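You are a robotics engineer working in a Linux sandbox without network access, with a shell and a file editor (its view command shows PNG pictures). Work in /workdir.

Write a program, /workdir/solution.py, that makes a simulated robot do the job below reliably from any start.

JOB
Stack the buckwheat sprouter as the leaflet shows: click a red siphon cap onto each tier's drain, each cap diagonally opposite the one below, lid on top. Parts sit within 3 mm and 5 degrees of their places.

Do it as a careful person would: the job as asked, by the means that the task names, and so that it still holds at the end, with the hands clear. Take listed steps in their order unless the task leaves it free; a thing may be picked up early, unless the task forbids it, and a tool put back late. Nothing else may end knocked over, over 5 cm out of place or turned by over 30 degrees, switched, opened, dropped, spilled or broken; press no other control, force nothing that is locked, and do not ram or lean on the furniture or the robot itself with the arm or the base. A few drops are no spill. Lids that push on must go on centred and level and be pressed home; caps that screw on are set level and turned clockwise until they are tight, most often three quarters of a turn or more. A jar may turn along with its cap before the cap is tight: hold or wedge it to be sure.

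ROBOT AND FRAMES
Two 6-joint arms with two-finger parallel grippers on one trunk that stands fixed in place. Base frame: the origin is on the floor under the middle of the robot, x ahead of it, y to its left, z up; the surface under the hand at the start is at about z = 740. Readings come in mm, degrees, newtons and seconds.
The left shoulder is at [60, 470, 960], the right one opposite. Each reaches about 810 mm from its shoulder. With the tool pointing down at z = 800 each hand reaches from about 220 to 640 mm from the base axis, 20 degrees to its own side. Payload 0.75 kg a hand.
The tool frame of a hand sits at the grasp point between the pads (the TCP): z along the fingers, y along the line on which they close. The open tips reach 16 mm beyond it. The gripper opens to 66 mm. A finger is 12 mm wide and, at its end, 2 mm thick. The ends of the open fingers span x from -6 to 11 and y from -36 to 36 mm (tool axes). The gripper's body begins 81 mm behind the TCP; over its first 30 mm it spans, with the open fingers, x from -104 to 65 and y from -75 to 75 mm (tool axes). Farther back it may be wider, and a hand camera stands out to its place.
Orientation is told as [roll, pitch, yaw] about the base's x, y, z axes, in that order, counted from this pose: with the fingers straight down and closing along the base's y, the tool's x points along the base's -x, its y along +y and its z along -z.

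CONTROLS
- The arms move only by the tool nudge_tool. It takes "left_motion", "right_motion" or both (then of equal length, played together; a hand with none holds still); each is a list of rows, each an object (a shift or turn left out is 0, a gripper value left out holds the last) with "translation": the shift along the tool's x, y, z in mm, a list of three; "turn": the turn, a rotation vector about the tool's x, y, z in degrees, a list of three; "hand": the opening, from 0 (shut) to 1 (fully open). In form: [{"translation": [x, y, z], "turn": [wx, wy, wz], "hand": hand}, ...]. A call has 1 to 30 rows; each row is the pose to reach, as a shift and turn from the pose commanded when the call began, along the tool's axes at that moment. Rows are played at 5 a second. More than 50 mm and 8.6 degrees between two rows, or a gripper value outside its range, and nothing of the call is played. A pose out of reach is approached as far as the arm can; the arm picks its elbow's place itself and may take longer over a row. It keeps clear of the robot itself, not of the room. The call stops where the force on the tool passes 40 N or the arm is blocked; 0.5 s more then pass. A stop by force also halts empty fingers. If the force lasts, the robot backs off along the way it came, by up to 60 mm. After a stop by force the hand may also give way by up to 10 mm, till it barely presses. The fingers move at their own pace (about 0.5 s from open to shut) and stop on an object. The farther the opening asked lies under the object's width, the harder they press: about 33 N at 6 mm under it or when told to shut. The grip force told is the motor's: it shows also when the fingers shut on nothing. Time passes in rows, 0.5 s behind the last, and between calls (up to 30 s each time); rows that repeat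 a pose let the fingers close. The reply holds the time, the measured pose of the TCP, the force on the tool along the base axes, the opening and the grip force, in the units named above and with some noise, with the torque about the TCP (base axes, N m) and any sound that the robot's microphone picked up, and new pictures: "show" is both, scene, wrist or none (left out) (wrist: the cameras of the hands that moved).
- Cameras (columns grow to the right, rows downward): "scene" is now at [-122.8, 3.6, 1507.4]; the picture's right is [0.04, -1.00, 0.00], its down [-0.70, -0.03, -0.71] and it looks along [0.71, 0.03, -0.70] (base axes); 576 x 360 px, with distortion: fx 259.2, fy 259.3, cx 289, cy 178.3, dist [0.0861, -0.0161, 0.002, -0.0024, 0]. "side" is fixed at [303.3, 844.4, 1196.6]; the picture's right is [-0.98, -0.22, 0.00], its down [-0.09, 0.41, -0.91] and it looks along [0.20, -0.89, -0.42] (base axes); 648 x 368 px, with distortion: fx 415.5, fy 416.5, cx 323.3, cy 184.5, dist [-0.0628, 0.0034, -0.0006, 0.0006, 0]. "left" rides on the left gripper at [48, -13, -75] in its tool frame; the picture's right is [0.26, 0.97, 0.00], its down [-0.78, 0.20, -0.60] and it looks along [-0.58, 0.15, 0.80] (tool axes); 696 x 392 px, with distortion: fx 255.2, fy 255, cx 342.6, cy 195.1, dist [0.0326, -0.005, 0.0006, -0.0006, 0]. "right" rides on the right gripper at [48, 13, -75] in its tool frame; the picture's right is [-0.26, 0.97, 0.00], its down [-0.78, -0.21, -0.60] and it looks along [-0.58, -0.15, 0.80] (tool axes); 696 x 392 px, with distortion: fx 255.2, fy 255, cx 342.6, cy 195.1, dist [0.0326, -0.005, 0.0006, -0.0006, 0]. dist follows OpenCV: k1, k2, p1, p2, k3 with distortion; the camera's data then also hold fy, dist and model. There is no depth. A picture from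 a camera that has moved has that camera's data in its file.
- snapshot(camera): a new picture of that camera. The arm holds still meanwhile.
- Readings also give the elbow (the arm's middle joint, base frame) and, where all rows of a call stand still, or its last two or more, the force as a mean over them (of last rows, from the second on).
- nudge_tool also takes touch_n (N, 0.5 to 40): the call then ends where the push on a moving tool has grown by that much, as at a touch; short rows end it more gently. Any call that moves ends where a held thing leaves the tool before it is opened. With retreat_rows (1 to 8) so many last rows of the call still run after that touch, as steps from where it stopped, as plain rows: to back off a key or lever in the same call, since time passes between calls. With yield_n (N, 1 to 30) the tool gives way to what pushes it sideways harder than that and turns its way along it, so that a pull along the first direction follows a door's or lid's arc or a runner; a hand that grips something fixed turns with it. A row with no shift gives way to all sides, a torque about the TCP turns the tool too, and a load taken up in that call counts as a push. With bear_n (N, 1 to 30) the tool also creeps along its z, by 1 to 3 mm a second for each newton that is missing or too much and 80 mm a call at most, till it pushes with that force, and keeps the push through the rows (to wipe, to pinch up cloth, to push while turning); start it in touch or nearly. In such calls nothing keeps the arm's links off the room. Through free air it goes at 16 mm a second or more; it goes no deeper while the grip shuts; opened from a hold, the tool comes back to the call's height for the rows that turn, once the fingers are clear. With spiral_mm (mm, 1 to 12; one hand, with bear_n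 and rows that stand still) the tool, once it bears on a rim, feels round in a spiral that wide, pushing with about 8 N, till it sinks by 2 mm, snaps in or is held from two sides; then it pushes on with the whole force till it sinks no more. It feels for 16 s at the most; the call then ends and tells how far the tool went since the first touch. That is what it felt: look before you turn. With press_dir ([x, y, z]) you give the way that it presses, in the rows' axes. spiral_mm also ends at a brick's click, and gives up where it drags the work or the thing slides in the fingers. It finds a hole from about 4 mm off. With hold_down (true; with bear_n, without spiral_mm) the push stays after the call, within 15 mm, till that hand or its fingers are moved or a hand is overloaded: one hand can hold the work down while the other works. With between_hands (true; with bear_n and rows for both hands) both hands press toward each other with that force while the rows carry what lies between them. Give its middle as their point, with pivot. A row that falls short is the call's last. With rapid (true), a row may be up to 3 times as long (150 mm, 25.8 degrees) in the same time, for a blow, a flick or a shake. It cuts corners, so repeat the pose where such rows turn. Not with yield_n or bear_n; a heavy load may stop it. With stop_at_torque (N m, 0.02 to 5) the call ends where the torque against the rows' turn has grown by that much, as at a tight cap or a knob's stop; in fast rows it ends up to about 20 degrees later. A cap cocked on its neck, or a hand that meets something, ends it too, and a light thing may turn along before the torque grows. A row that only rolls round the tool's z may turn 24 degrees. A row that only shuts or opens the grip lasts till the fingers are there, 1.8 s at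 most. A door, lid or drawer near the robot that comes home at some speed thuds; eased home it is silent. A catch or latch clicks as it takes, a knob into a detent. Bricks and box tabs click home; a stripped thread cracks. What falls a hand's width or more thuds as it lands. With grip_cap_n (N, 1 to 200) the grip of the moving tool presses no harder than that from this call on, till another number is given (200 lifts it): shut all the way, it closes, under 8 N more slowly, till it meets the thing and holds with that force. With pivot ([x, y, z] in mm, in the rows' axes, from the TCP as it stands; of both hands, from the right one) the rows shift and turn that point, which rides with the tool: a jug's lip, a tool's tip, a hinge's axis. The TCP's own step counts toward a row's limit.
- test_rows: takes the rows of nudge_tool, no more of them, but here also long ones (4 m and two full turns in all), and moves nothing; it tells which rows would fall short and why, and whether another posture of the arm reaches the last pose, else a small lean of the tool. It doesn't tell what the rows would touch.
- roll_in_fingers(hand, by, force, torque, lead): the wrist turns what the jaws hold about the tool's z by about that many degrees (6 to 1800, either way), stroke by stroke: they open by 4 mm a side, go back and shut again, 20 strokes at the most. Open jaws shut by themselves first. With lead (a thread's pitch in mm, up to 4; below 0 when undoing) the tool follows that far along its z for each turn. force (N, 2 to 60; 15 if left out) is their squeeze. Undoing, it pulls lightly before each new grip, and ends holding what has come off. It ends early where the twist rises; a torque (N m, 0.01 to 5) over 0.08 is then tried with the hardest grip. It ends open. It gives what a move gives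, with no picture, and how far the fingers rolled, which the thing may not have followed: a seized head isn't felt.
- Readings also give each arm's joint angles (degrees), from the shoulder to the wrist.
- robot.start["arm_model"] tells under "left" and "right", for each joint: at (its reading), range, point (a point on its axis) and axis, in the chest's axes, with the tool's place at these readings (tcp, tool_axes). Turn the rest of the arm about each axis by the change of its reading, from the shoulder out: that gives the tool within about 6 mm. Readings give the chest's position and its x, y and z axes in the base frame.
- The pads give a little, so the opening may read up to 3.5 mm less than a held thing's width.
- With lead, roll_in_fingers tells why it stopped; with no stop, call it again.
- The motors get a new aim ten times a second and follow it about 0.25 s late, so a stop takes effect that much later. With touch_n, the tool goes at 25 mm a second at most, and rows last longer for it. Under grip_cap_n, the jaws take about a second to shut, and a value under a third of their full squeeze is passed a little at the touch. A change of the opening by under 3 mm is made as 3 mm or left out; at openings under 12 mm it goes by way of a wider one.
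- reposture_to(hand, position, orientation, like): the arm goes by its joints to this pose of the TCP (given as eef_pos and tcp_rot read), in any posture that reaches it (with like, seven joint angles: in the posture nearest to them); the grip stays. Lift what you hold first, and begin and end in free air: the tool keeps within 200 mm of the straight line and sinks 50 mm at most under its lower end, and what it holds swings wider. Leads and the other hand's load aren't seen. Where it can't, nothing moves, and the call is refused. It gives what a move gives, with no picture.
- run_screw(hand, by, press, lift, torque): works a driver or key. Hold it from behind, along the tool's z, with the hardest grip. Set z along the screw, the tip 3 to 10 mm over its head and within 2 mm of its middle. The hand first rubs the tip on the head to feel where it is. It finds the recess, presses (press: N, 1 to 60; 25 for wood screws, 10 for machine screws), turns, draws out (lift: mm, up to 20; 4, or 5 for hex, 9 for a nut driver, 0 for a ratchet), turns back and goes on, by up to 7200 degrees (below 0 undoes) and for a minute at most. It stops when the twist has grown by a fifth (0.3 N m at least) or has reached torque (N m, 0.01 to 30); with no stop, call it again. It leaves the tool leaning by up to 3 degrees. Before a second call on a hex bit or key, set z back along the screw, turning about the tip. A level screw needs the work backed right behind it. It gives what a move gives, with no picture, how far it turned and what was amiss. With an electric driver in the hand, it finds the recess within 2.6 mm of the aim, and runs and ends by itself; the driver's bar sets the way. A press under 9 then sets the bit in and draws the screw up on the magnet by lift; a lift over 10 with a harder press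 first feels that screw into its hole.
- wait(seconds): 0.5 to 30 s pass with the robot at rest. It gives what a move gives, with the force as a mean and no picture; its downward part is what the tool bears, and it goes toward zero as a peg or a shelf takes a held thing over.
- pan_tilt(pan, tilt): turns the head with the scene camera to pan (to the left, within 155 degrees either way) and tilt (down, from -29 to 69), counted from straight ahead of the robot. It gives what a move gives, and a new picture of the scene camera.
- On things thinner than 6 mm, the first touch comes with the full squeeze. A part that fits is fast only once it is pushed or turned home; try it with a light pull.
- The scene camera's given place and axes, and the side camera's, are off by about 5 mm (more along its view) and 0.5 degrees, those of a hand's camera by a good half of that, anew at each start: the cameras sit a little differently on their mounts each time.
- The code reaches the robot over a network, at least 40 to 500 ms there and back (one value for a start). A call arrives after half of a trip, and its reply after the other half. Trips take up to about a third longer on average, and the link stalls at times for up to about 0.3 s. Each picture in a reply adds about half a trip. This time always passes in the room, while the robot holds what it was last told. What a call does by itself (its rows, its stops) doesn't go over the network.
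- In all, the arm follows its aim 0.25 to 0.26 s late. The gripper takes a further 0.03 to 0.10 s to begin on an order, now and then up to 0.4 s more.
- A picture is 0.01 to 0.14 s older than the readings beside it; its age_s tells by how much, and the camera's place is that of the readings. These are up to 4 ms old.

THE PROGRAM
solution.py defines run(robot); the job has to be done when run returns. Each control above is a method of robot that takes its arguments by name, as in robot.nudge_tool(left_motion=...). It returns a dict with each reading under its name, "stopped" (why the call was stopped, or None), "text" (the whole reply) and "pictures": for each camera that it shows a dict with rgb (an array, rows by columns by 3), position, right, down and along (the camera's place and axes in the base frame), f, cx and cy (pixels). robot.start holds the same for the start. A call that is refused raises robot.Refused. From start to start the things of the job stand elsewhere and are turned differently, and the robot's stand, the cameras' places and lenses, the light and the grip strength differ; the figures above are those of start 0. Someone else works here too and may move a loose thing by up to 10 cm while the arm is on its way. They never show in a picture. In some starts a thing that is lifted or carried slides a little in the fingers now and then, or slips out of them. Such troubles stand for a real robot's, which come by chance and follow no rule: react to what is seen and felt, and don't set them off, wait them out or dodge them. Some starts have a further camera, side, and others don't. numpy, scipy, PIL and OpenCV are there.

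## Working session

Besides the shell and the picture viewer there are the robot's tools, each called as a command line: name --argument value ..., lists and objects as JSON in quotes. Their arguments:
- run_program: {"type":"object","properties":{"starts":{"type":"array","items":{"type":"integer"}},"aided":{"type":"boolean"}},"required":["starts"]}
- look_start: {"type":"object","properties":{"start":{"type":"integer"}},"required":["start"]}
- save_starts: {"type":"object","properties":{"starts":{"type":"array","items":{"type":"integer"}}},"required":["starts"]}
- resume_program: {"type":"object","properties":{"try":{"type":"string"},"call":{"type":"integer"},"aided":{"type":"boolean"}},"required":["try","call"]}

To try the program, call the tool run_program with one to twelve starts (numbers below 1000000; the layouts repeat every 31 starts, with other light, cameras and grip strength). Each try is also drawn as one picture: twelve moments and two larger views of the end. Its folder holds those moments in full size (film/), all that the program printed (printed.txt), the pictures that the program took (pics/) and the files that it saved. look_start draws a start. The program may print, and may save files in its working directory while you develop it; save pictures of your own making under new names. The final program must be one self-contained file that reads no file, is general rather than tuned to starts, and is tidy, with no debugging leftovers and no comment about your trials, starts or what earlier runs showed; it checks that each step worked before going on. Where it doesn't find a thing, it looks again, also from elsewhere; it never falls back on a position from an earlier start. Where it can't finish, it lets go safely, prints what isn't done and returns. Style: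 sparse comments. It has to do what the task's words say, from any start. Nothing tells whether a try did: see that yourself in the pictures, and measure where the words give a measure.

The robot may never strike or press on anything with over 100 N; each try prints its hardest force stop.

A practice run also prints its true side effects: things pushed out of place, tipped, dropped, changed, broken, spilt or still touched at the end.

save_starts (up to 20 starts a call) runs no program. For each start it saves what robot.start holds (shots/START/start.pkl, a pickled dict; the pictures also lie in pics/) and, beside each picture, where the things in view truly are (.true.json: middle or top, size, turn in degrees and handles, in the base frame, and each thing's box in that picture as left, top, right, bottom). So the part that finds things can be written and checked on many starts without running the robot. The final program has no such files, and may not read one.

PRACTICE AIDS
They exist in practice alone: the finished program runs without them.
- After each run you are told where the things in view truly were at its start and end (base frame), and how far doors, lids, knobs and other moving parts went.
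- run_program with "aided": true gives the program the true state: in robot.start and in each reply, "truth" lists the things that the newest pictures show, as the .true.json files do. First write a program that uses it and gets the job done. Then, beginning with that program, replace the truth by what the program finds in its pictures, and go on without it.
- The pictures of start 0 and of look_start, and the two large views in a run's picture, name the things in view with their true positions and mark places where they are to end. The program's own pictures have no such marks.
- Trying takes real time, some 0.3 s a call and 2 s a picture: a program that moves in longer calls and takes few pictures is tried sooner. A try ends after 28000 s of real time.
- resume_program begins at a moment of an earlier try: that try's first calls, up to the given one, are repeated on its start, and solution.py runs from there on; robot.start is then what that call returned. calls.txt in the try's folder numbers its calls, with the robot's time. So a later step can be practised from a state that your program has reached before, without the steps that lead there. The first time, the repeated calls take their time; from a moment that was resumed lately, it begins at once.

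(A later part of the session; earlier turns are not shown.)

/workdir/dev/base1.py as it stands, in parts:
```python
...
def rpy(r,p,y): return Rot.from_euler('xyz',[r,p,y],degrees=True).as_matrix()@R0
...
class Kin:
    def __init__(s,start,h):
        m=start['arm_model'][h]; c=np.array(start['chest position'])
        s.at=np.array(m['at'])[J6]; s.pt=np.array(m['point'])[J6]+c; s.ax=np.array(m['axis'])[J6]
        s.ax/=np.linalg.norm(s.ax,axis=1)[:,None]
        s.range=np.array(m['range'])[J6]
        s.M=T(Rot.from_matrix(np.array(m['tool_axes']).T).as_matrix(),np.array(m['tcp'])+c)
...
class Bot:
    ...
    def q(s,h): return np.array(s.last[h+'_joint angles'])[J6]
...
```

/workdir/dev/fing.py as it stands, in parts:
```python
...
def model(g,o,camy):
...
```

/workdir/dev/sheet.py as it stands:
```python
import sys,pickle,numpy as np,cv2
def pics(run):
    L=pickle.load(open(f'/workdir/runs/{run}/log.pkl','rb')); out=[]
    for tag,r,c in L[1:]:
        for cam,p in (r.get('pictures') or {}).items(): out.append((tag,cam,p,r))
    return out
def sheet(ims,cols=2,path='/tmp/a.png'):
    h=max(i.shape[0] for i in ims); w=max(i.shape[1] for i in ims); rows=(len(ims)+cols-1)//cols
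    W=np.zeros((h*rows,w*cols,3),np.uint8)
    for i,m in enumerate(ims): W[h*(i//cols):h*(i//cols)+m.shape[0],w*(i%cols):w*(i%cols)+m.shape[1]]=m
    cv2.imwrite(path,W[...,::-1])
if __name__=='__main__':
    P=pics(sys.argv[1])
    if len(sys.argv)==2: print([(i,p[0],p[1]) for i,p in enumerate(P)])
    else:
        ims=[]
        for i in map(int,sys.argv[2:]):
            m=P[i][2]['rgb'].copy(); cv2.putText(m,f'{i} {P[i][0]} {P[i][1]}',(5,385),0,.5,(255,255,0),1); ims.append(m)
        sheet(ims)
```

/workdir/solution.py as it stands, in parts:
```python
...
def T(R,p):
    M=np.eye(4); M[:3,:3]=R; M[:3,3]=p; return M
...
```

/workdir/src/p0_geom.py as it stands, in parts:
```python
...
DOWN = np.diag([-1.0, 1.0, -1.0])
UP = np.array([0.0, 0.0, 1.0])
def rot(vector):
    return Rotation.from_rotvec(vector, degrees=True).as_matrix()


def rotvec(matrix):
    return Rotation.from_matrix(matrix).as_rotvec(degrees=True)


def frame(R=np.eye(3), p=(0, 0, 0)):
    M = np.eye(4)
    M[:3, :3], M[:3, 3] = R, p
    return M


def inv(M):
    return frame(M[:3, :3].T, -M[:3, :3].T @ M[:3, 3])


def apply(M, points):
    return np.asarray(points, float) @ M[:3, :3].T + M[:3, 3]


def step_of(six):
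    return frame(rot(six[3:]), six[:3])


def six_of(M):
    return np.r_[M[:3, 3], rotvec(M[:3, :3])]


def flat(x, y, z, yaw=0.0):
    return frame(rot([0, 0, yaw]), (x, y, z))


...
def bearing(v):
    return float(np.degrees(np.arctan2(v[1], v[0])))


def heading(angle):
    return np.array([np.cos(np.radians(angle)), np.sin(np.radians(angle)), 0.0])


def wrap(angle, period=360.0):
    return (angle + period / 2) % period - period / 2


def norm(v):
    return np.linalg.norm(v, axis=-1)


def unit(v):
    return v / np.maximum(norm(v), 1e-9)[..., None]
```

```bash
cd /workdir
cat > src/p1_vision.py <<'E'


class Picture:
    """A camera picture with its lens; points are given in the camera's axes."""

    def __init__(self, data):
        self.rgb = np.ascontiguousarray(data["rgb"], np.uint8)
        self.focal = np.array([data["f"], data.get("fy", data["f"])])
        self.centre = np.array([data["cx"], data["cy"]])
        self.dist = np.array(data.get("dist", np.zeros(5)), float)
        axes = np.array([data["right"], data["down"], data["along"]]).T
        self.pose = frame(Rotation.from_matrix(axes).as_matrix(), data["position"])
        self.smooth = cv2.GaussianBlur(self.rgb.astype(np.float32), (0, 0), 0.6)
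        self.log = np.log(self.smooth + 25)
        self.free = np.ones(self.rgb.shape[:2], np.float32)

    def project(self, points):
        z = np.maximum(points[..., 2], 5.0)
        x, y = points[..., 0] / z, points[..., 1] / z
        k1, k2, p1, p2, k3 = self.dist
        r = np.minimum(x * x + y * y, 3.0)
        radial = 1 + r * (k1 + r * (k2 + r * k3))
        u = x * radial + 2 * p1 * x * y + p2 * (r + 2 * x * x)
        v = y * radial + 2 * p2 * x * y + p1 * (r + 2 * y * y)
        return np.stack([u, v], -1) * self.focal + self.centre

    def rays(self, pixels):
        p = (np.reshape(pixels, (-1, 1, 2)) - self.centre) / self.focal
        p = cv2.undistortPoints(p, np.eye(3), self.dist)[:, 0]
        return np.c_[p, np.ones(len(p))]

    def outline(self, points, margin=0):
        mask = np.zeros(self.free.shape, np.uint8)
        hull = cv2.convexHull(np.round(np.clip(self.project(points), -4000, 4000)).astype(np.int32))
        cv2.fillPoly(mask, [hull], 1)
        if margin:
            cv2.polylines(mask, [hull], True, 1, 2 * margin + 1)
        return mask > 0

    def hide(self, points, margin=2):
        self.free[self.outline(points, margin)] = 0


def sample(image, pixels):
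    p = np.ascontiguousarray(pixels, np.float32).reshape(len(pixels), -1, 2)
    return cv2.remap(image, p, None, cv2.INTER_LINEAR).reshape(pixels.shape[:-1] + image.shape[2:])


def pieces(a, b, count):
    p = np.linspace(a, b, count + 1)
    return np.stack([p[:-1], p[1:]], 1)


def any_contrast(slope):
    grey = slope.mean(-1)
    return np.sqrt(grey ** 2 + 2 * ((slope - grey[..., None]) ** 2).sum(-1))


def edge_peaks(pic, ends, reach, contrast):
    """For each piece of edge: the offsets across it at which the picture has an edge, and their weights."""
    along = ends[:, 1] - ends[:, 0]
    normal = unit(along[:, ::-1] * [1, -1])
    taps = ends[:, :1] + along[:, None] * np.linspace(0.05, 0.95, 9)[:, None]
    offsets = np.arange(-reach - 1, reach + 1.25, 0.5)
    pixels = taps[:, None] + normal[:, None, None] * offsets[:, None, None]
    values = sample(pic.log, pixels).mean(2)
    free = sample(pic.free, pixels[:, :, ::4]).min(2) > 0.99
    free = free[:, :-4] & free[:, 4:]
    s = contrast(values[:, 2:] - values[:, :-2])
    a, b, c = s[:, :-2], s[:, 1:-1], s[:, 2:]
    over = np.maximum(b - 0.012, 0)
    weight = ((b > a) & (b >= c) & free) * over / (over + 0.03)
    where = offsets[2:-2] + 0.25 * np.clip((a - c) / np.minimum(a - 2 * b + c, -1e-6), -1, 1)
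    return normal, where, weight, free


class Fit:
    def __init__(self, pose, info, support, seen, score):
        self.pose, self.info, self.support, self.seen, self.score = pose, info, support, seen, score


def fit_edges(pic, model, pose, spread, reach, contrast=any_contrast):
    """Fits a model's edges to the picture. pose is the guess in camera axes, and the columns of
    spread are its likely errors as steps in the model's axes."""
    def linearise(P, width):
        edges = model(inv(P)[:3, 3])
        ends = pic.project(apply(P, edges))
        normal, where, weight, free = edge_peaks(pic, ends, width, contrast)
        mid = edges.mean(1)
        moved = pic.project(np.array([apply(P @ s, mid) for s in TINY_STEPS])) - pic.project(apply(P, mid))
        return (moved * normal).sum(-1).T / 1e-3, where, weight, free

    def search(x, width, count):
        J, _, weight, free = linearise(pose @ step_of(spread @ x), width)
        J = J @ spread
        rng = np.random.default_rng(0)
        size = spread.shape[1]
        used = J[free.any(1)]
        metric = used.T @ used / max(len(used), 1)

        def jitter(pixels, n):
            shape = np.linalg.cholesky(np.linalg.inv(metric / pixels ** 2 + np.eye(size)))
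            return rng.normal(size=(n, size)) @ shape.T

        def score(X):
            index = np.clip(np.rint(2 * (X @ J.T + width)).astype(int), 0, table.shape[1] - 1)
            return table[np.arange(len(J)), index].sum(1) - 0.3 * ((X + x) ** 2).sum(1)

        X = jitter(width / 2, 10 * count)
        X[0] = 0
        for blur, keep in ((5, count), (2.5, count // 2), (1.2, count // 4)):
            table = 0.3 * ~free
            for shift in range(-int(4 * blur), int(4 * blur) + 1):
                table = np.maximum(table, np.roll(weight, shift, 1) * np.exp(-0.125 * (shift / blur) ** 2))
            table[:, [0, -1]] = 0
            s = score(X)
            best = np.argsort(-s)[:keep]
            X, s = X[best], s[best]
            for k in range(30):
                Y = X + jitter(blur * (0.8, 0.4, 0.2)[k % 3], len(X))
                t = score(Y)
                X[t > s], s = Y[t > s], np.maximum(s, t)
        found = []
        for d in X[np.argsort(-s)]:
            if all((d - e) @ metric @ (d - e) > 2 for e in found):
                found.append(d)
        return [x + d for d in found]

    def polish(x):
        for soft in (1.5, 1.0, 0.7, 0.7):
            J, where, weight, free = linearise(pose @ step_of(spread @ x), 3)
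            A, d = J @ spread, np.zeros(len(x))
            rows = np.arange(len(J))
            for _ in range(3):
                near = weight * np.exp(-0.5 * ((where - (A @ d)[:, None]) / soft) ** 2)
                pick = near.argmax(1)
                w = near[rows, pick]
                d = np.linalg.solve(A.T @ (A * w[:, None]) + np.eye(len(x)), A.T @ (w * where[rows, pick]) - x)
            x = x + d
        seen = free[:, free.shape[1] // 2]
        return Fit(pose @ step_of(spread @ x), J.T @ (J * w[:, None]), w[seen].sum() / max(seen.sum(), 1),
                   seen.mean(), w[seen].sum() + 0.3 * (~seen).sum() - 0.2 * len(w) - 0.3 * x @ x)

    starts = search(np.zeros(spread.shape[1]), reach, 200)
    if reach > 12:
        starts = [y for x in starts[:4] for y in search(x, 9, 60)[:2]]
    return max((polish(x) for x in starts[:8]), key=lambda fit: fit.score)


TINY_STEPS = [step_of(s) for s in 1e-3 * np.eye(6)]
QUARTERS = [rot([0, 0, 90 * k]) for k in range(4)]


def finger_points(opening, side, rise):
    """Corners of a finger's cross-section, rise mm above its tip, in tool axes."""
    y, z = opening / 2, 15.7 - rise
    outer, inner = y + 1.7 + 0.446 * rise, y + 0.101 * rise
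    near, far = 8.37 + 0.197 * rise, -1.54 - 0.361 * rise
    return np.array([[near, outer, z], [near, inner, z], [far, inner, z], [far, outer, z]]) * [1, side, 1]


def finger_edges(opening):
    edges = []
    for side in (1, -1):
        tip, low, middle, high = (finger_points(opening, side, rise) for rise in (0, 2, 26, 55))
        chain = [pieces(middle[0], low[0], 8), pieces(tip[1], tip[2], 5)[1:-1], pieces(low[2], high[2], 12)]
        edges.append(np.concatenate(chain)[:, ::side])
    return np.concatenate(edges)


def finger_bodies(opening):
    ring = np.array([heading(a) for a in range(0, 360, 20)])
    for side in (1, -1):
        yield np.concatenate([finger_points(opening, side, rise) for rise in (0, 50, 75)])
        yield np.array([[15.5 + 15 * c, side * (opening / 2 + y), -53 + 15 * s] for c, s, _ in ring for y in (7, 29)])


def square_edges(half, z, sides=range(4), count=10, length=50):
    side = pieces([half, -length, z], [half, length, z], count)
    return np.concatenate([side[:0]] + [side @ QUARTERS[k].T for k in sides])


def box_edges(eye, outside):
    """Edges of an open square box that show from eye; its origin is the middle of the rim."""
    facing = [k for k in range(4) if QUARTERS[k][:, 0] @ eye > HALF + 8]
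    return np.concatenate([square_edges(HALF, 0), square_edges(HALF - WALL, 0), square_edges(HALF, -outside, facing, 6)])
E
cat > dev/lib.py <<'E'
import sys,glob,pickle; sys.path[:0]=['/workdir/dev']
HALF=59;WALL=2.6
for f in sorted(glob.glob('/workdir/src/p*.py')): exec(compile(open(f).read(),f,'exec'))
from sheet import sheet,pics
from base1 import rpy
np.set_printoptions(precision=2,suppress=True,linewidth=200)
def draw(pic,P,edges,m=None,col=(255,0,0),s=1):
    if m is None:
        m=pic.rgb.copy(); m[pic.free<.5]=m[pic.free<.5]//2+np.array([0,0,70],np.uint8)
        if s>1: m=cv2.resize(m,None,fx=s,fy=s,interpolation=cv2.INTER_CUBIC)
    for e in pic.project(apply(P,edges)):
        e=np.clip(e,-2000,2000); a,b=e[0]*.75+e[1]*.25,e[0]*.25+e[1]*.75
        cv2.line(m,*[tuple(np.round(((p+.5)*s-.5)*8).astype(int)) for p in (a,b)],col,1,cv2.LINE_AA,3)
    return m
E
cat > dev/an3.py <<'E'
from lib import *
import time
out={}; ims=[]
for run in('007_start0','007_start7','007_start11','007_start30'):
    P=pics(run); h='left'; r=P[1][3]; pic=Picture(P[1][2]); TP=lambda r:frame(rpy(*r[h+'_tcp_rot']),r[h+'_eef_pos'])
    told=inv(TP(r))@pic.pose
    f=fit_edges(pic,lambda e:finger_edges(r[h+'_opening']),inv(told),np.diag([2.5,2.5,3,.3,.3,.3]),25,lambda s:s.mean(-1))
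    mount=inv(f.pose); print(run,mount[:3,3],f.support)
    t=[t for t in P[0][3]['truth'] if t['name']=='sprouting tier'][0]; O=flat(*t['centre'][:2],782,t['yaw']); out[run]=[]
    for i,(tag,cam,p,r) in enumerate(P):
        if tag not in('tier0','f'): continue
        pic=Picture(p)
        for b in finger_bodies(r[h+'_opening']): pic.hide(apply(inv(mount),b))
        if tag=='f':
            if run=='007_start7' and i in(3,4): ims.append(draw(pic,inv(mount),finger_edges(r[h+'_opening'])))
            continue
        G=inv(TP(r))@O
        sp=np.array([six_of(inv(G)@s@G)*1e3 for s in TINY_STEPS]).T*np.array([5,5,5,3,3,4])
        t0=time.time(); f=fit_edges(pic,lambda e:box_edges(e,32),inv(mount)@G,sp,45); dt=time.time()-t0
        true=O@inv(mount@f.pose); q=np.array(r[h+'_joint angles'])[[0,1,3,4,5,6]]
        print(i,q.round(0),'dp',true[:3,3]-TP(r)[:3,3],'dr',rotvec(true[:3,:3]@TP(r)[:3,:3].T),'%.2f %.2f %.1fs'%(f.support,f.seen,dt))
        out[run].append((q,TP(r),mount@f.pose,f.info,f.support,O))
        if run=='007_start11' and i in(5,11,15,16): ims.append(draw(pic,f.pose,box_edges(inv(f.pose)[:3,3],32)))
sheet(ims); pickle.dump(out,open('/tmp/an3.pkl','wb'))
E
cd dev; python3 an3.py
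```

```text
007_start0 [ 45.34  -7.27 -74.8 ] 0.07804652684746781
5 [27. 27. 86.  0. 67. 27.] dp [-0.34  1.27  4.5 ] dr [-4.79  2.48  7.16] 0.54 0.82 0.1s
6 [27. 27. 86.  0. 67. 31.] dp [-0.   -2.13  0.43] dr [-3.45  2.55  7.07] 0.52 0.80 0.1s
7 [27. 27. 86. -0. 67. 27.] dp [0.16 0.18 4.2 ] dr [-4.23  2.83  7.04] 0.54 0.84 0.1s
8 [27. 27. 86.  0. 67. 23.] dp [-3.02 -1.05  1.23] dr [-3.29  1.19  6.77] 0.50 0.86 0.1s
9 [27. 27. 86. -0. 67. 27.] dp [-2.25 -1.6   0.91] dr [-2.74  1.44  6.78] 0.50 0.80 0.1s
10 [27. 23. 82.  0. 75. 27.] dp [-1.54 -2.19 -2.75] dr [-4.97  1.37  5.76] 0.60 0.91 0.1s
11 [28. 28. 84. -0. 68. 87.] dp [ 1.38 -3.46 -0.57] dr [-6.91  1.75  6.59] 0.56 0.85 0.1s
12 [ 27.  29.  82.  -0.  68. 147.] dp [ 5.01 -1.27 -0.05] dr [-7.27  1.77  6.35] 0.58 0.79 0.1s
13 [ 26.  27.  86.  -0.  67. -34.] dp [-2.76 -5.83  2.08] dr [-4.64  2.8   6.16] 0.65 0.78 0.1s
14 [ 26.  28.  84.  -0.  68. -95.] dp [-1.73  2.95  2.34] dr [-6.48  2.14  6.34] 0.70 0.70 0.1s
15 [ 36.  12. 117. -27.  33.  57.] dp [-4.44  2.91 -2.62] dr [-6.08  2.34  8.08] 0.58 0.83 0.1s
16 [ 29.   4. 137. -98.   4. 105.] dp [-5.49 12.47 -0.  ] dr [-5.4   2.91  8.76] 0.52 0.83 0.1s
007_start7 [ 49.39  -9.61 -75.4 ] 0.047492737223538584
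5 [32. 31. 79.  0. 70. 32.] dp [-0.74  3.76 -2.68] dr [ 1.79  1.16 -0.68] 0.51 0.79 0.1s
6 [32. 32. 79. -0. 70. 37.] dp [-1.89  3.76 -2.34] dr [ 1.85  0.73 -0.87] 0.51 0.76 0.1s
7 [32. 31. 79.  0. 70. 32.] dp [-0.77  3.61 -2.66] dr [ 1.81  1.16 -0.67] 0.52 0.79 0.1s
8 [32. 31. 79. -0. 70. 28.] dp [-1.64  3.66 -2.8 ] dr [ 1.68  0.96 -0.67] 0.52 0.75 0.1s
9 [32. 31. 79.  0. 70. 32.] dp [-1.33  3.85 -2.56] dr [ 1.68  1.05 -0.85] 0.51 0.79 0.1s
10 [32. 28. 74.  0. 78. 32.] dp [-1.11  3.28 -6.71] dr [ 1.63  1.41 -0.64] 0.56 0.84 0.1s
11 [33. 33. 76.  0. 71. 93.] dp [ 2.71  6.11 -3.03] dr [ 2.1   2.03 -0.78] 0.60 0.66 0.1s
12 [ 32.  34.  74.   0.  72. 152.] dp [-1.05  5.35  4.34] dr [ 1.87 -0.02 -0.59] 0.55 0.76 0.1s
13 [ 32.  34.  76.   0.  69. 175.] dp [-3.07  5.   -3.77] dr [ 3.59  2.   -0.75] 0.46 0.69 0.1s
007_start11 [ 51.59 -11.88 -73.42] 0.021276909269333816
5 [23. 25. 89.  0. 66. 23.] dp [ 3.35 -0.43  3.19] dr [ 0.85 -2.48  0.13] 0.53 0.72 0.1s
6 [23. 25. 90. -0. 65. 27.] dp [ 3.49 -0.13  3.36] dr [ 0.9  -2.38  0.19] 0.52 0.74 0.1s
7 [23. 25. 89.  0. 65. 23.] dp [ 3.69 -0.06  3.3 ] dr [ 0.77 -2.38  0.07] 0.51 0.75 0.1s
8 [23. 25. 90.  0. 66. 19.] dp [ 4.43 -0.6   3.14] dr [ 0.85 -2.15  0.24] 0.53 0.74 0.1s
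9 [23. 25. 90.  0. 66. 23.] dp [ 4.43 -0.38  3.2 ] dr [ 0.83 -2.09  0.18] 0.51 0.75 0.1s
10 [23. 22. 84.  0. 74. 23.] dp [ 2.28 -0.42  3.34] dr [ 1.09 -2.7   0.41] 0.56 0.76 0.1s
11 [24. 26. 88.  0. 66. 84.] dp [ 2.03  5.36 -1.08] dr [ 1.66 -0.99  0.33] 0.53 0.76 0.1s
12 [ 24.  28.  86.   0.  67. 143.] dp [-1.91  2.28 -1.17] dr [ 1.02 -0.34  0.15] 0.59 0.78 0.1s
13 [ 22.  25.  89.   0.  65. -38.] dp [ 0.24 -2.63  7.29] dr [ 0.4  -2.04  0.11] 0.60 0.80 0.1s
14 [ 22.  26.  87.  -0.  66. -98.] dp [-0.35 -6.76  1.42] dr [ 1.18 -0.81  0.13] 0.67 0.81 0.1s
15 [ 32.  10. 120. -25.  31.  51.] dp [ 3.95 -2.03  8.46] dr [-0.6  -0.71 -0.82] 0.51 0.80 0.1s
16 [ 23.   2. 138. -50.   1.  53.] dp [-1.13 -3.2   9.21] dr [-1.91 -0.71 -0.73] 0.49 0.70 0.1s
007_start30 [ 51.32 -10.71 -75.15] 0.05702001835102605
5 [31. 31. 79.  0. 70. 31.] dp [ 4.45  4.44 -2.53] dr [1.23 0.13 2.55] 0.54 0.72 0.1s
6 [31. 31. 79.  0. 70. 35.] dp [ 3.29 -0.78 -2.  ] dr [-2.29 -0.51  2.51] 0.53 0.79 0.1s
7 [31. 31. 80. -0. 69. 31.] dp [1.74 0.25 0.07] dr [-2.13 -0.65  2.54] 0.51 0.79 0.1s
8 [31. 31. 79.  0. 70. 27.] dp [2.22 4.88 1.78] dr [1.16 0.18 2.72] 0.53 0.79 0.1s
9 [31. 31. 79.  0. 70. 31.] dp [ 5.72 -0.41 -0.17] dr [-1.77  0.95  2.85] 0.52 0.79 0.1s
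10 [31. 28. 74.  0. 78. 31.] dp [ 1.63  1.3  -5.37] dr [ 1.95 -0.83  2.53] 0.62 0.81 0.1s
11 [32. 32. 77.  0. 70. 91.] dp [ 1.89  3.97 -0.88] dr [-1.57  0.34  2.63] 0.61 0.79 0.1s
12 [ 31.  34.  74.   0.  72. 151.] dp [-1.98  4.34 -0.4 ] dr [-1.75  1.15  2.64] 0.62 0.76 0.1s
13 [ 30.  34.  77.   1.  70. 175.] dp [0.35 1.75 1.09] dr [-0.95  2.44  2.09] 0.58 0.74 0.1s
```

View /tmp/a.png

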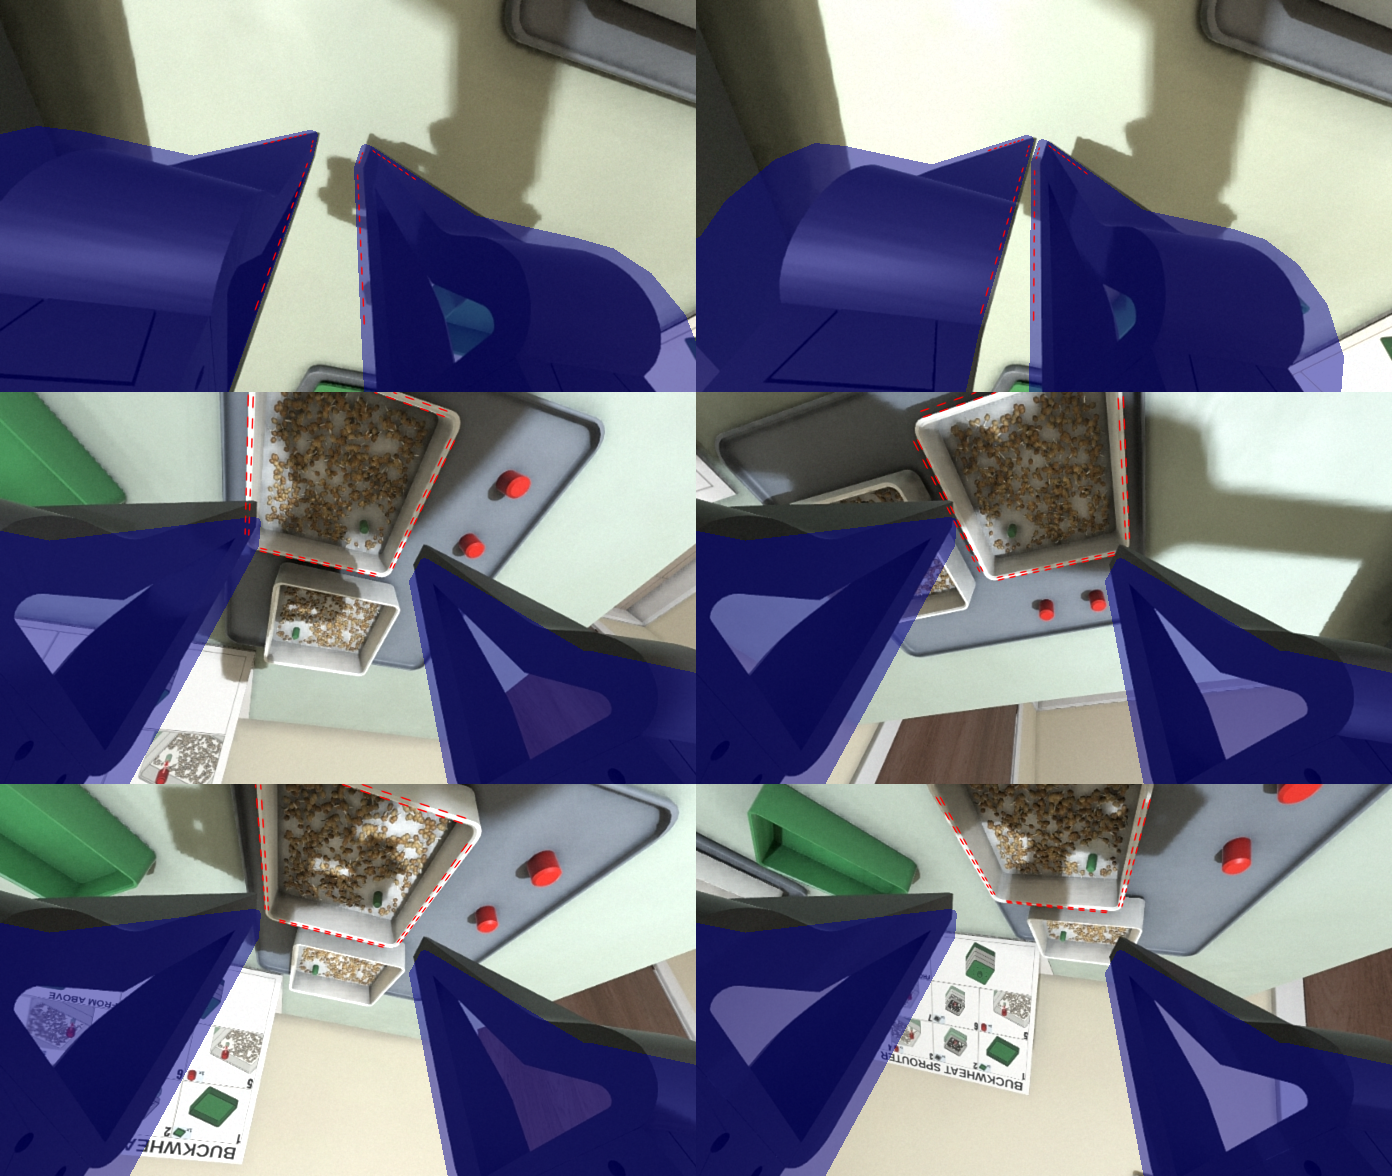

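```bash
cd /workdir/dev; sed -i 's/\[:, ::side\])/[:, ::-side])/; s/\[\[15.5 + 15 \* c, side \* (opening \/ 2 + y), -53 + 15 \* s\] for c, s, _ in ring for y in (7, 29)\]/[[13.5 + 14.5 * c, side * (opening \/ 2 + y), -53 + 14.5 * s] for c, s, _ in ring for y in (7, 29)]/' ../src/p1_vision.py
cat > an4.py <<'E'
from lib import *
import lib
data=[]
for run in('007_start0','007_start7','007_start11','007_start30'):
    P=pics(run); h='left'; r=P[1][3]; pic=Picture(P[1][2]); TP=lambda r:frame(rpy(*r[h+'_tcp_rot']),r[h+'_eef_pos'])
    told=inv(TP(r))@pic.pose
    f=fit_edges(pic,lambda e:finger_edges(r[h+'_opening']),inv(told),np.diag([2.5,2.5,3,.3,.3,.3]),25,lambda s:s.mean(-1))
    mount=inv(f.pose); print(run,mount[:3,3],f.support)
    t=[t for t in P[0][3]['truth'] if t['name']=='sprouting tier'][0]; O=flat(*t['centre'][:2],782,t['yaw'])
    for i,(tag,cam,p,r) in enumerate(P):
        if tag!='tier0' or i in(6,7,8,9): continue
        pic=Picture(p)
        for b in finger_bodies(r[h+'_opening']): pic.hide(apply(inv(mount),b))
        G=inv(TP(r))@O
        sp=np.array([six_of(inv(G)@s@G)*1e3 for s in TINY_STEPS]).T*np.array([5,5,5,3,3,4])
        data.append((pic,inv(mount)@G,sp))
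for W in(2.6,3,3.3,3.6,4,4.4,3.6):
    lib.WALL=W; F=[fit_edges(pic,lambda e:box_edges(e,32),G,sp,45) for pic,G,sp in data]; print(W,np.mean([f.support for f in F]))
for o in(29,30,31,32,33,34,35):
    print('out',o,np.mean([fit_edges(d[0],lambda e:box_edges(e,o),f.pose,d[2],5).score for d,f in zip(data,F)]))
# rectified rim views and drain triangulation
ims=[];A=np.zeros((3,3));bb=np.zeros(3)
g=np.stack(np.meshgrid(np.arange(-68,68,1/3),np.arange(-68,68,1/3)),-1); G3=np.concatenate([g,0*g[...,:1]],-1)
for k in(1,3,5,9,15,16):
    ims.append(sample(data[k][0].rgb,data[k][0].project(apply(F[k].pose,G3))))
sheet(ims,3)
E
python3 an4.py
```

```text
007_start0 [ 48.74 -11.82 -75.  ] 0.8540017718882081
007_start7 [ 47.29 -11.54 -72.7 ] 0.8950874204715565
007_start11 [ 46.3  -10.85 -77.39] 0.8875420032854598
007_start30 [ 46.17 -11.21 -74.57] 0.8891449315972836
2.6 0.5721266731924282
3 0.577923373604277
3.3 0.6125078265687802
3.6 0.6602509825277756
4 0.6928056435397075
4.4 0.6745979655107853
3.6 0.6602509825277756
out 29 30.936539517128608
out 30 30.977483650100496
out 31 30.919368715450386
out 32 30.907104466561865
out 33 30.8897898532347
out 34 30.921615777952027
out 35 30.846478450090366
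```

View /tmp/a.png

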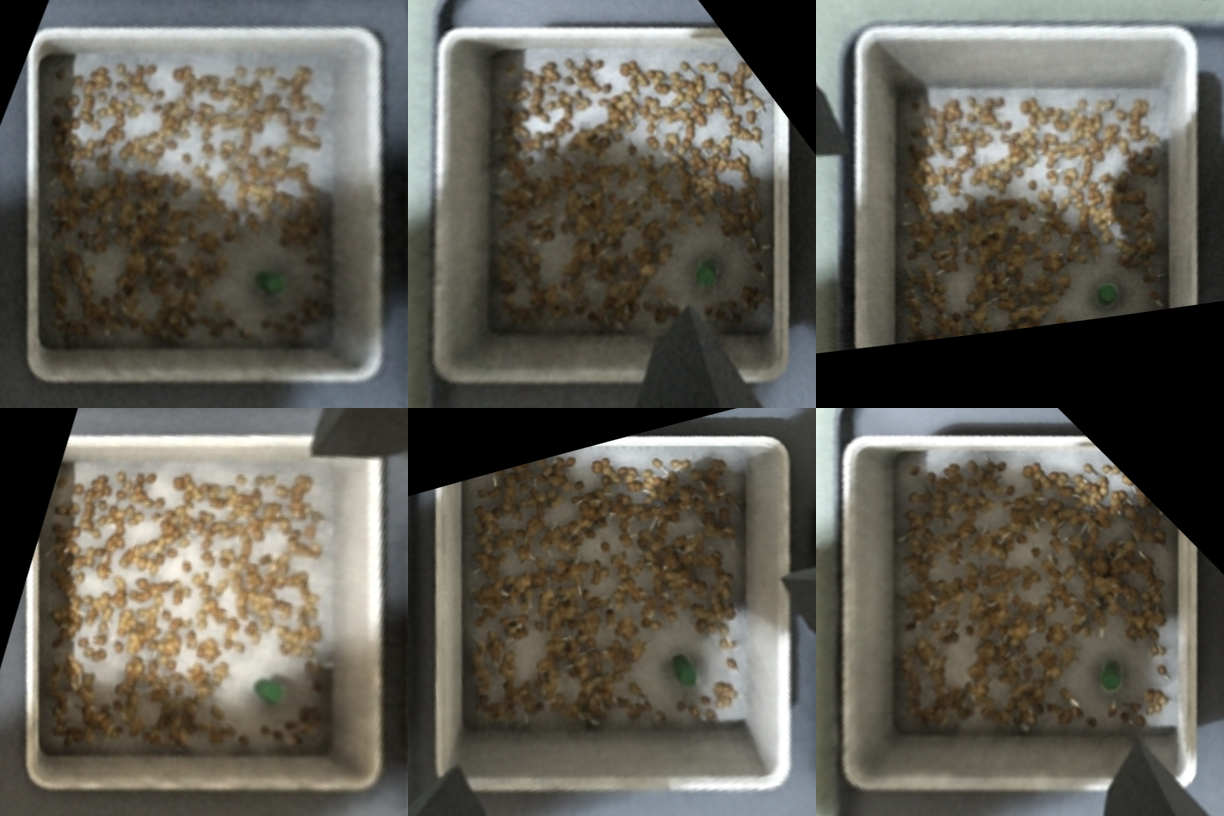

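```bash
cd /workdir/dev; python3 - <<'E'
p='/workdir/src/p1_vision.py'; s=open(p).read()
s=s.replace("        self.log = np.log(self.smooth + 25)\n","")
s=s.replace("sample(pic.log, pixels)","sample(pic.smooth, pixels)")
s=s.replace("over = np.maximum(b - 0.012, 0)","over = np.maximum(b / (values[:, 2:-2].mean(-1) + 25) - 0.012, 0)")
open(p,'w').write(s)
E
sed -i 's/for W in(2.6,3,3.3,3.6,4,4.4,3.6)/for W in(3,3.3,3.5,3.7,4,3.6)/; s/for o in(29,30,31,32,33,34,35)/for o in()/' an4.py; python3 an4.py; sed -i 's/WALL=2.6/WALL=3.6/' lib.py; python3 an3.py
```

```text
007_start0 [ 48.83 -11.92 -75.36] 0.8527890845331022
007_start7 [ 47.35 -11.64 -73.12] 0.8899201443671835
007_start11 [ 46.42 -10.9  -77.77] 0.8789035947885505
007_start30 [ 46.27 -11.29 -74.98] 0.8865313861444457
3 0.6081778483608651
3.3 0.6470506838288602
3.5 0.673287094758027
3.7 0.6852318387517733
4 0.6738500059489906
3.6 0.6810224872197216
007_start0 [ 48.83 -11.92 -75.36] 0.8527890845331022
5 [27. 27. 86.  0. 67. 27.] dp [ 0.07 -1.31  3.28] dr [-7.3   1.71  6.75] 0.74 0.86 0.1s
6 [27. 27. 86.  0. 67. 31.] dp [-0.26 -1.75  3.23] dr [-6.97  1.58  6.66] 0.72 0.86 0.1s
7 [27. 27. 86. -0. 67. 27.] dp [ 0.16 -1.1   3.13] dr [-7.35  1.89  6.64] 0.73 0.86 0.1s
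8 [27. 27. 86.  0. 67. 23.] dp [ 0.33 -1.6   3.41] dr [-7.11  1.84  6.72] 0.77 0.88 0.1s
9 [27. 27. 86. -0. 67. 27.] dp [ 0.28 -1.11  3.3 ] dr [-7.26  1.85  6.72] 0.75 0.86 0.1s
10 [27. 23. 82.  0. 75. 27.] dp [ 0.54 -2.54  2.93] dr [-7.57  2.29  5.71] 0.79 0.99 0.1s
11 [28. 28. 84. -0. 68. 87.] dp [ 7.05 -0.01  3.86] dr [-7.78  1.12  6.45] 0.66 0.90 0.1s
12 [ 27.  29.  82.  -0.  68. 147.] dp [-0.76 -4.7   2.31] dr [-5.12  1.44  6.63] 0.65 0.76 0.1s
13 [ 26.  27.  86.  -0.  67. -34.] dp [ 0.56 -0.83 -1.96] dr [-7.38  2.28  6.58] 0.67 0.81 0.1s
14 [ 26.  28.  84.  -0.  68. -95.] dp [-0.24 -5.14  2.85] dr [-6.06  1.52  6.79] 0.66 0.68 0.1s
15 [ 36.  12. 117. -27.  33.  57.] dp [-0.24  7.06 -1.35] dr [-5.78  2.99  8.05] 0.57 0.81 0.1s
16 [ 29.   4. 137. -98.   4. 105.] dp [-3.23 13.9   4.19] dr [-3.91  3.06  8.4 ] 0.60 0.86 0.1s
007_start7 [ 47.35 -11.64 -73.12] 0.8899201443671835
5 [32. 31. 79.  0. 70. 32.] dp [ 0.81  5.89 -0.03] dr [ 1.65  2.47 -0.87] 0.72 0.74 0.1s
6 [32. 32. 79. -0. 70. 37.] dp [-0.46  5.79  0.16] dr [ 1.72  2.01 -0.99] 0.68 0.74 0.1s
7 [32. 31. 79.  0. 70. 32.] dp [ 0.84  6.09 -0.06] dr [ 1.5  2.5 -0.9] 0.74 0.75 0.1s
8 [32. 31. 79. -0. 70. 28.] dp [-0.15  4.92 -0.16] dr [ 2.02  2.16 -1.  ] 0.70 0.75 0.1s
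9 [32. 31. 79.  0. 70. 32.] dp [ 0.56  6.   -0.06] dr [ 1.56  2.46 -1.01] 0.71 0.74 0.1s
10 [32. 28. 74.  0. 78. 32.] dp [ 0.26  5.45 -0.44] dr [ 1.99  2.16 -0.77] 0.77 0.80 0.0s
11 [33. 33. 76.  0. 71. 93.] dp [ 3.18  7.76 -5.13] dr [ 2.37  2.33 -0.86] 0.71 0.62 0.1s
12 [ 32.  34.  74.   0.  72. 152.] dp [2.02 8.31 1.25] dr [ 0.39  2.3  -1.  ] 0.65 0.72 0.1s
13 [ 32.  34.  76.   0.  69. 175.] dp [-0.21  6.43 -0.58] dr [ 1.29  1.64 -0.94] 0.68 0.69 0.1s
007_start11 [ 46.42 -10.9  -77.77] 0.8789035947885505
5 [23. 25. 89.  0. 66. 23.] dp [ 1.24 -1.58 -1.26] dr [ 0.74 -1.16  0.17] 0.75 0.68 0.1s
6 [23. 25. 90. -0. 65. 27.] dp [ 1.37 -1.67 -1.03] dr [ 0.8  -1.1   0.23] 0.76 0.71 0.1s
7 [23. 25. 89.  0. 65. 23.] dp [ 1.49 -1.63 -1.02] dr [ 0.84 -1.1   0.21] 0.74 0.69 0.1s
8 [23. 25. 90.  0. 66. 19.] dp [ 1.82 -1.79 -1.11] dr [ 0.95 -0.98  0.24] 0.75 0.70 0.1s
9 [23. 25. 90.  0. 66. 23.] dp [ 1.8  -1.62 -1.09] dr [ 0.76 -0.95  0.21] 0.74 0.70 0.1s
10 [23. 22. 84.  0. 74. 23.] dp [ 1.38 -0.91 -1.66] dr [ 0.76 -1.31  0.27] 0.78 0.75 0.1s
11 [24. 26. 88.  0. 66. 84.] dp [ 0.83 -1.37 -1.21] dr [ 1.02 -1.22  0.1 ] 0.66 0.74 0.1s
12 [ 24.  28.  86.   0.  67. 143.] dp [-0.19 -1.49 -1.13] dr [ 1.07 -1.36  0.24] 0.74 0.78 0.1s
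13 [ 22.  25.  89.   0.  65. -38.] dp [ 2.13 -1.36 -1.19] dr [ 0.47 -0.56 -0.22] 0.64 0.75 0.1s
14 [ 22.  26.  87.  -0.  66. -98.] dp [ 1.38 -0.45 -7.15] dr [ 0.12 -1.47  0.33] 0.71 0.72 0.1s
15 [ 32.  10. 120. -25.  31.  51.] dp [-0.63 -2.16 -4.05] dr [-0.46 -2.13 -0.69] 0.57 0.79 0.1s
16 [ 23.   2. 138. -50.   1.  53.] dp [-3.8  -7.22  1.96] dr [-0.17 -1.29 -0.88] 0.55 0.74 0.1s
007_start30 [ 46.27 -11.29 -74.98] 0.8865313861444457
5 [31. 31. 79.  0. 70. 31.] dp [0.1  1.25 0.67] dr [-2.58  0.87  2.76] 0.76 0.76 0.1s
6 [31. 31. 79.  0. 70. 35.] dp [-0.19  1.45  0.75] dr [-2.66  0.69  2.72] 0.73 0.78 0.1s
7 [31. 31. 80. -0. 69. 31.] dp [0.39 1.38 0.61] dr [-2.57  0.87  2.77] 0.75 0.78 0.1s
8 [31. 31. 79.  0. 70. 27.] dp [0.38 1.2  0.85] dr [-2.56  0.96  2.8 ] 0.75 0.78 0.1s
9 [31. 31. 79.  0. 70. 31.] dp [0.15 1.39 0.83] dr [-2.6   0.93  2.74] 0.75 0.76 0.1s
10 [31. 28. 74.  0. 78. 31.] dp [-0.2   0.87  0.5 ] dr [-2.38  0.73  2.51] 0.78 0.89 0.0s
11 [32. 32. 77.  0. 70. 91.] dp [6.38 2.66 1.88] dr [-3.31 -0.73  2.17] 0.63 0.80 0.1s
12 [ 31.  34.  74.   0.  72. 151.] dp [1.24 0.83 1.12] dr [-2.31  0.36  2.56] 0.66 0.78 0.0s
13 [ 30.  34.  77.   1.  70. 175.] dp [ 0.86 -1.48  0.67] dr [-1.01  0.68  2.64] 0.62 0.69 0.1s
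```

```bash
cd /workdir
cat > src/p2_arm.py <<'E'


class Chain:
    """The kinematics of one arm."""

    def __init__(self, start, name):
        model = start["arm_model"][name]
        chest = frame(np.array(start["chest axes"]).T, start["chest position"])
        self.used = [i for i, (low, high) in enumerate(model["range"]) if high > low]
        self.at = np.array(model["at"])[self.used]
        self.range = np.array(model["range"])[self.used]
        self.points = apply(chest, model["point"])[self.used]
        self.axes = unit(np.array(model["axis"])[self.used] @ chest[:3, :3].T)
        axes = Rotation.from_matrix(chest[:3, :3] @ np.array(model["tool_axes"]).T).as_matrix()
        self.tool = frame(axes, apply(chest, model["tcp"]))

    def pose_and_jacobian(self, q):
        A, axes, points = np.eye(4), [], []
        for axis, point, R in zip(self.axes, self.points, rot(self.axes * (q - self.at)[:, None])):
            axes.append(A[:3, :3] @ axis)
            points.append(apply(A, point))
            A = A @ frame(R, point - R @ point)
        A = A @ self.tool
        return A, np.hstack([np.radians(np.cross(axes, A[:3, 3] - points)), axes]).T

    def pose(self, q):
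        return self.pose_and_jacobian(q)[0]

    def solve(self, goal, q):
        for _ in range(40):
            A, J = self.pose_and_jacobian(q)
            error = np.r_[goal[:3, 3] - A[:3, 3], rotvec(goal[:3, :3] @ A[:3, :3].T)]
            if np.abs(error).max() < 2e-3:
                return q
            step = np.linalg.solve(J.T @ J + 1e-4 * np.eye(6), J.T @ error)
            q = q + step * min(1, 15 / np.abs(step).max())
        return None
E
cat > dev/base3.py <<'E'
import pickle
MID=np.array([0,-1.3,-.32,0,0,0]); HALFL=np.array([.13,1.12,.45,.2,.22,.15])
def tool(yaw,tilt=0,spin=0): return rot([0,0,yaw])@rot([0,-tilt,0])@rot([0,0,spin])@DOWN
def split(R):
    z=-R[:,2]; ax=np.cross(UP,z); sw=unit(ax)*np.degrees(np.arctan2(norm(ax),z[2]))
    return sw,bearing(-(rot(sw).T@R)[:,0])
class Bot:
    def __init__(s,robot):
        s.r=robot; s.last=robot.start; s.log=[('start',robot.start,None)]
        s.k={h:Chain(robot.start,h) for h in('left','right')}; s.cmd={}
    def note(s,rep,tag):
        s.last={**s.last,**rep}; s.log.append((tag,{**s.last,'pictures':rep.get('pictures')},{h:c.copy() for h,c in s.cmd.items()})); return rep
    def pose(s,h): return frame(Rotation.from_euler('xyz',s.last[h+'_tcp_rot'],degrees=True).as_matrix()@DOWN,s.last[h+'_eef_pos'])
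    def q(s,h): return s.k[h].solve(s.pose(h),np.array(s.last[h+'_joint angles'])[s.k[h].used])
    def repo(s,h,p):
        s.cmd[h]=frame(DOWN,p); s.note(s.r.reposture_to(hand=h,position=p,orientation=[0,0,0]),'repo')
    def play(s,h,poses,hand=None,tag='play',**kw):
        Ci=inv(s.cmd[h]); rows=[]
        for P in poses:
            D=six_of(Ci@P); rows.append({'translation':D[:3].tolist(),'turn':D[3:].tolist(),**({} if hand is None else {'hand':hand})})
        rep=s.r.nudge_tool(**{h+'_motion':rows},**kw); s.cmd[h]=poses[-1].copy()
        if 'reach' in rep['text'] or rep['stopped']: print(rep['t'],rep['stopped'],[l for l in rep['text'].split('\n') if 'reach' in l])
        return s.note(rep,tag)
    def snap(s,c,tag='snap'): return s.note(s.r.snapshot(camera=c),tag)
    def save(s): pickle.dump(s.log,open('log.pkl','wb'))
    def goto(b,h,p,R=None,hand=None,step=30,astep=6,kind='arr',**kw):
        k=b.k[h]; C=b.pose(h); R=C[:3,:3] if R is None else R; p=np.array(p,float)
        def vec(p,R):
            sw,y=split(R); hd=bearing(p-k.points[1]); return np.r_[p,sw,hd+wrap(y-hd)]
        a,c=vec(C[:3,3],C[:3,:3]),vec(p,R)
        n=int(max(1,np.ceil(norm((c-a)[:3])/step),np.ceil(norm((c-a)[3:])/astep)))
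        q=b.q(h); P=[]
        for v in np.linspace(a,c,n+1)[1:]:
            q2=k.solve(frame(rot(v[3:6])@tool(v[6]),v[:3]),q)
            if q2 is None or q2[4]<12 or abs(q2[5])>172 or q2[2]<18: print('reach',p); return None
            P.append(k.pose(q2+MID+HALFL*np.clip((q2-q)/.03,-1,1))); dq=q2-q; q=q2
        while len(P)>27:
            b.play(h,P[:20],hand,tag='part'); P=P[20:]
        return b.play(h,P+[P[-1],P[-1],k.pose(q+MID)],hand,tag=(kind,h,q,dq),**kw)
    def grip(b,h,v,**kw): return b.play(h,[b.cmd[h]]*2,v,tag='grip',**kw)
E
cat src/p0_geom.py src/p2_arm.py dev/base3.py > solution.py; cat >> solution.py <<'E'
def run(robot):
    b=Bot(robot)
    th=robot.start['truth']
    get=lambda n:[np.array(t['centre']) for t in th if t['name']==n]
    tiers=get('sprouting tier'); caps=get('siphon cap'); lid=get('sprouter lid')[0]; basin=get('sprouter drip basin')[0]
    try:
        for h,sg in (('left',1),('right',-1)): b.repo(h,[300,sg*480,980])
        b.note(robot.pan_tilt(pan=0,tilt=50),'scene')
        for h,sg in (('left',1),('right',-1)):
            k=b.k[h]
            b.goto(h,[330,sg*100,860],tool(-sg*90),hand=1); b.snap(h,'f66')
            def view(c,tilt,spin,d,tag,z=782):
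                hd=bearing(c-k.points[1])
                R=tool(hd,tilt,spin); p=np.array([c[0],c[1],z])-R[:,2]*d+R[:,0]*25
                if b.goto(h,p,R): b.snap(h,tag)
            for tilt,spin,d in [(0,0,105),(0,0,140),(0,70,105),(0,-70,105),(0,-140,105),(25,0,115)]:
                view(tiers[0] if sg>0 else lid,tilt,spin,d,'tier0' if sg>0 else 'lid',782 if sg>0 else 760)
            for tilt,spin,d in [(12,0,110),(30,0,120),(25,60,120)]:
                view(tiers[1] if sg>0 else tiers[2],tilt,spin,d,'tier1' if sg>0 else 'tier2')
            view(caps[0] if sg>0 else caps[2],0,0,50,'cap')
            b.goto(h,b.pose(h)[:3,3]+[0,0,70])
            for tilt,spin,d in [(30,0,120),(45,0,140)]: view(basin,tilt,spin,d,'basin',776)
            R=tool(-sg*50)
            b.goto(h,[350,sg*40,850],R,hand=0)
            for i in range(3):
                for z in (810,810,810,810,805,800,795,790): b.goto(h,[350,sg*40,z],R,kind='fine')
            b.goto(h,[350,sg*40,768],R)
            q=k.solve(frame(R,[350,sg*40,756]),b.q(h))
            for a in (0,1,2,3,4,5,6,7,4,2,0,-3):
                b.play(h,[k.pose(q+MID+np.array([0,1+a,.3*a,0,0,0]))]*3,tag=('press',h,q,a))
            b.goto(h,[350,sg*40,850],R)
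            b.repo(h,[300,sg*480,980])
    finally:
        b.save()
E
```

```text
(no output)
```

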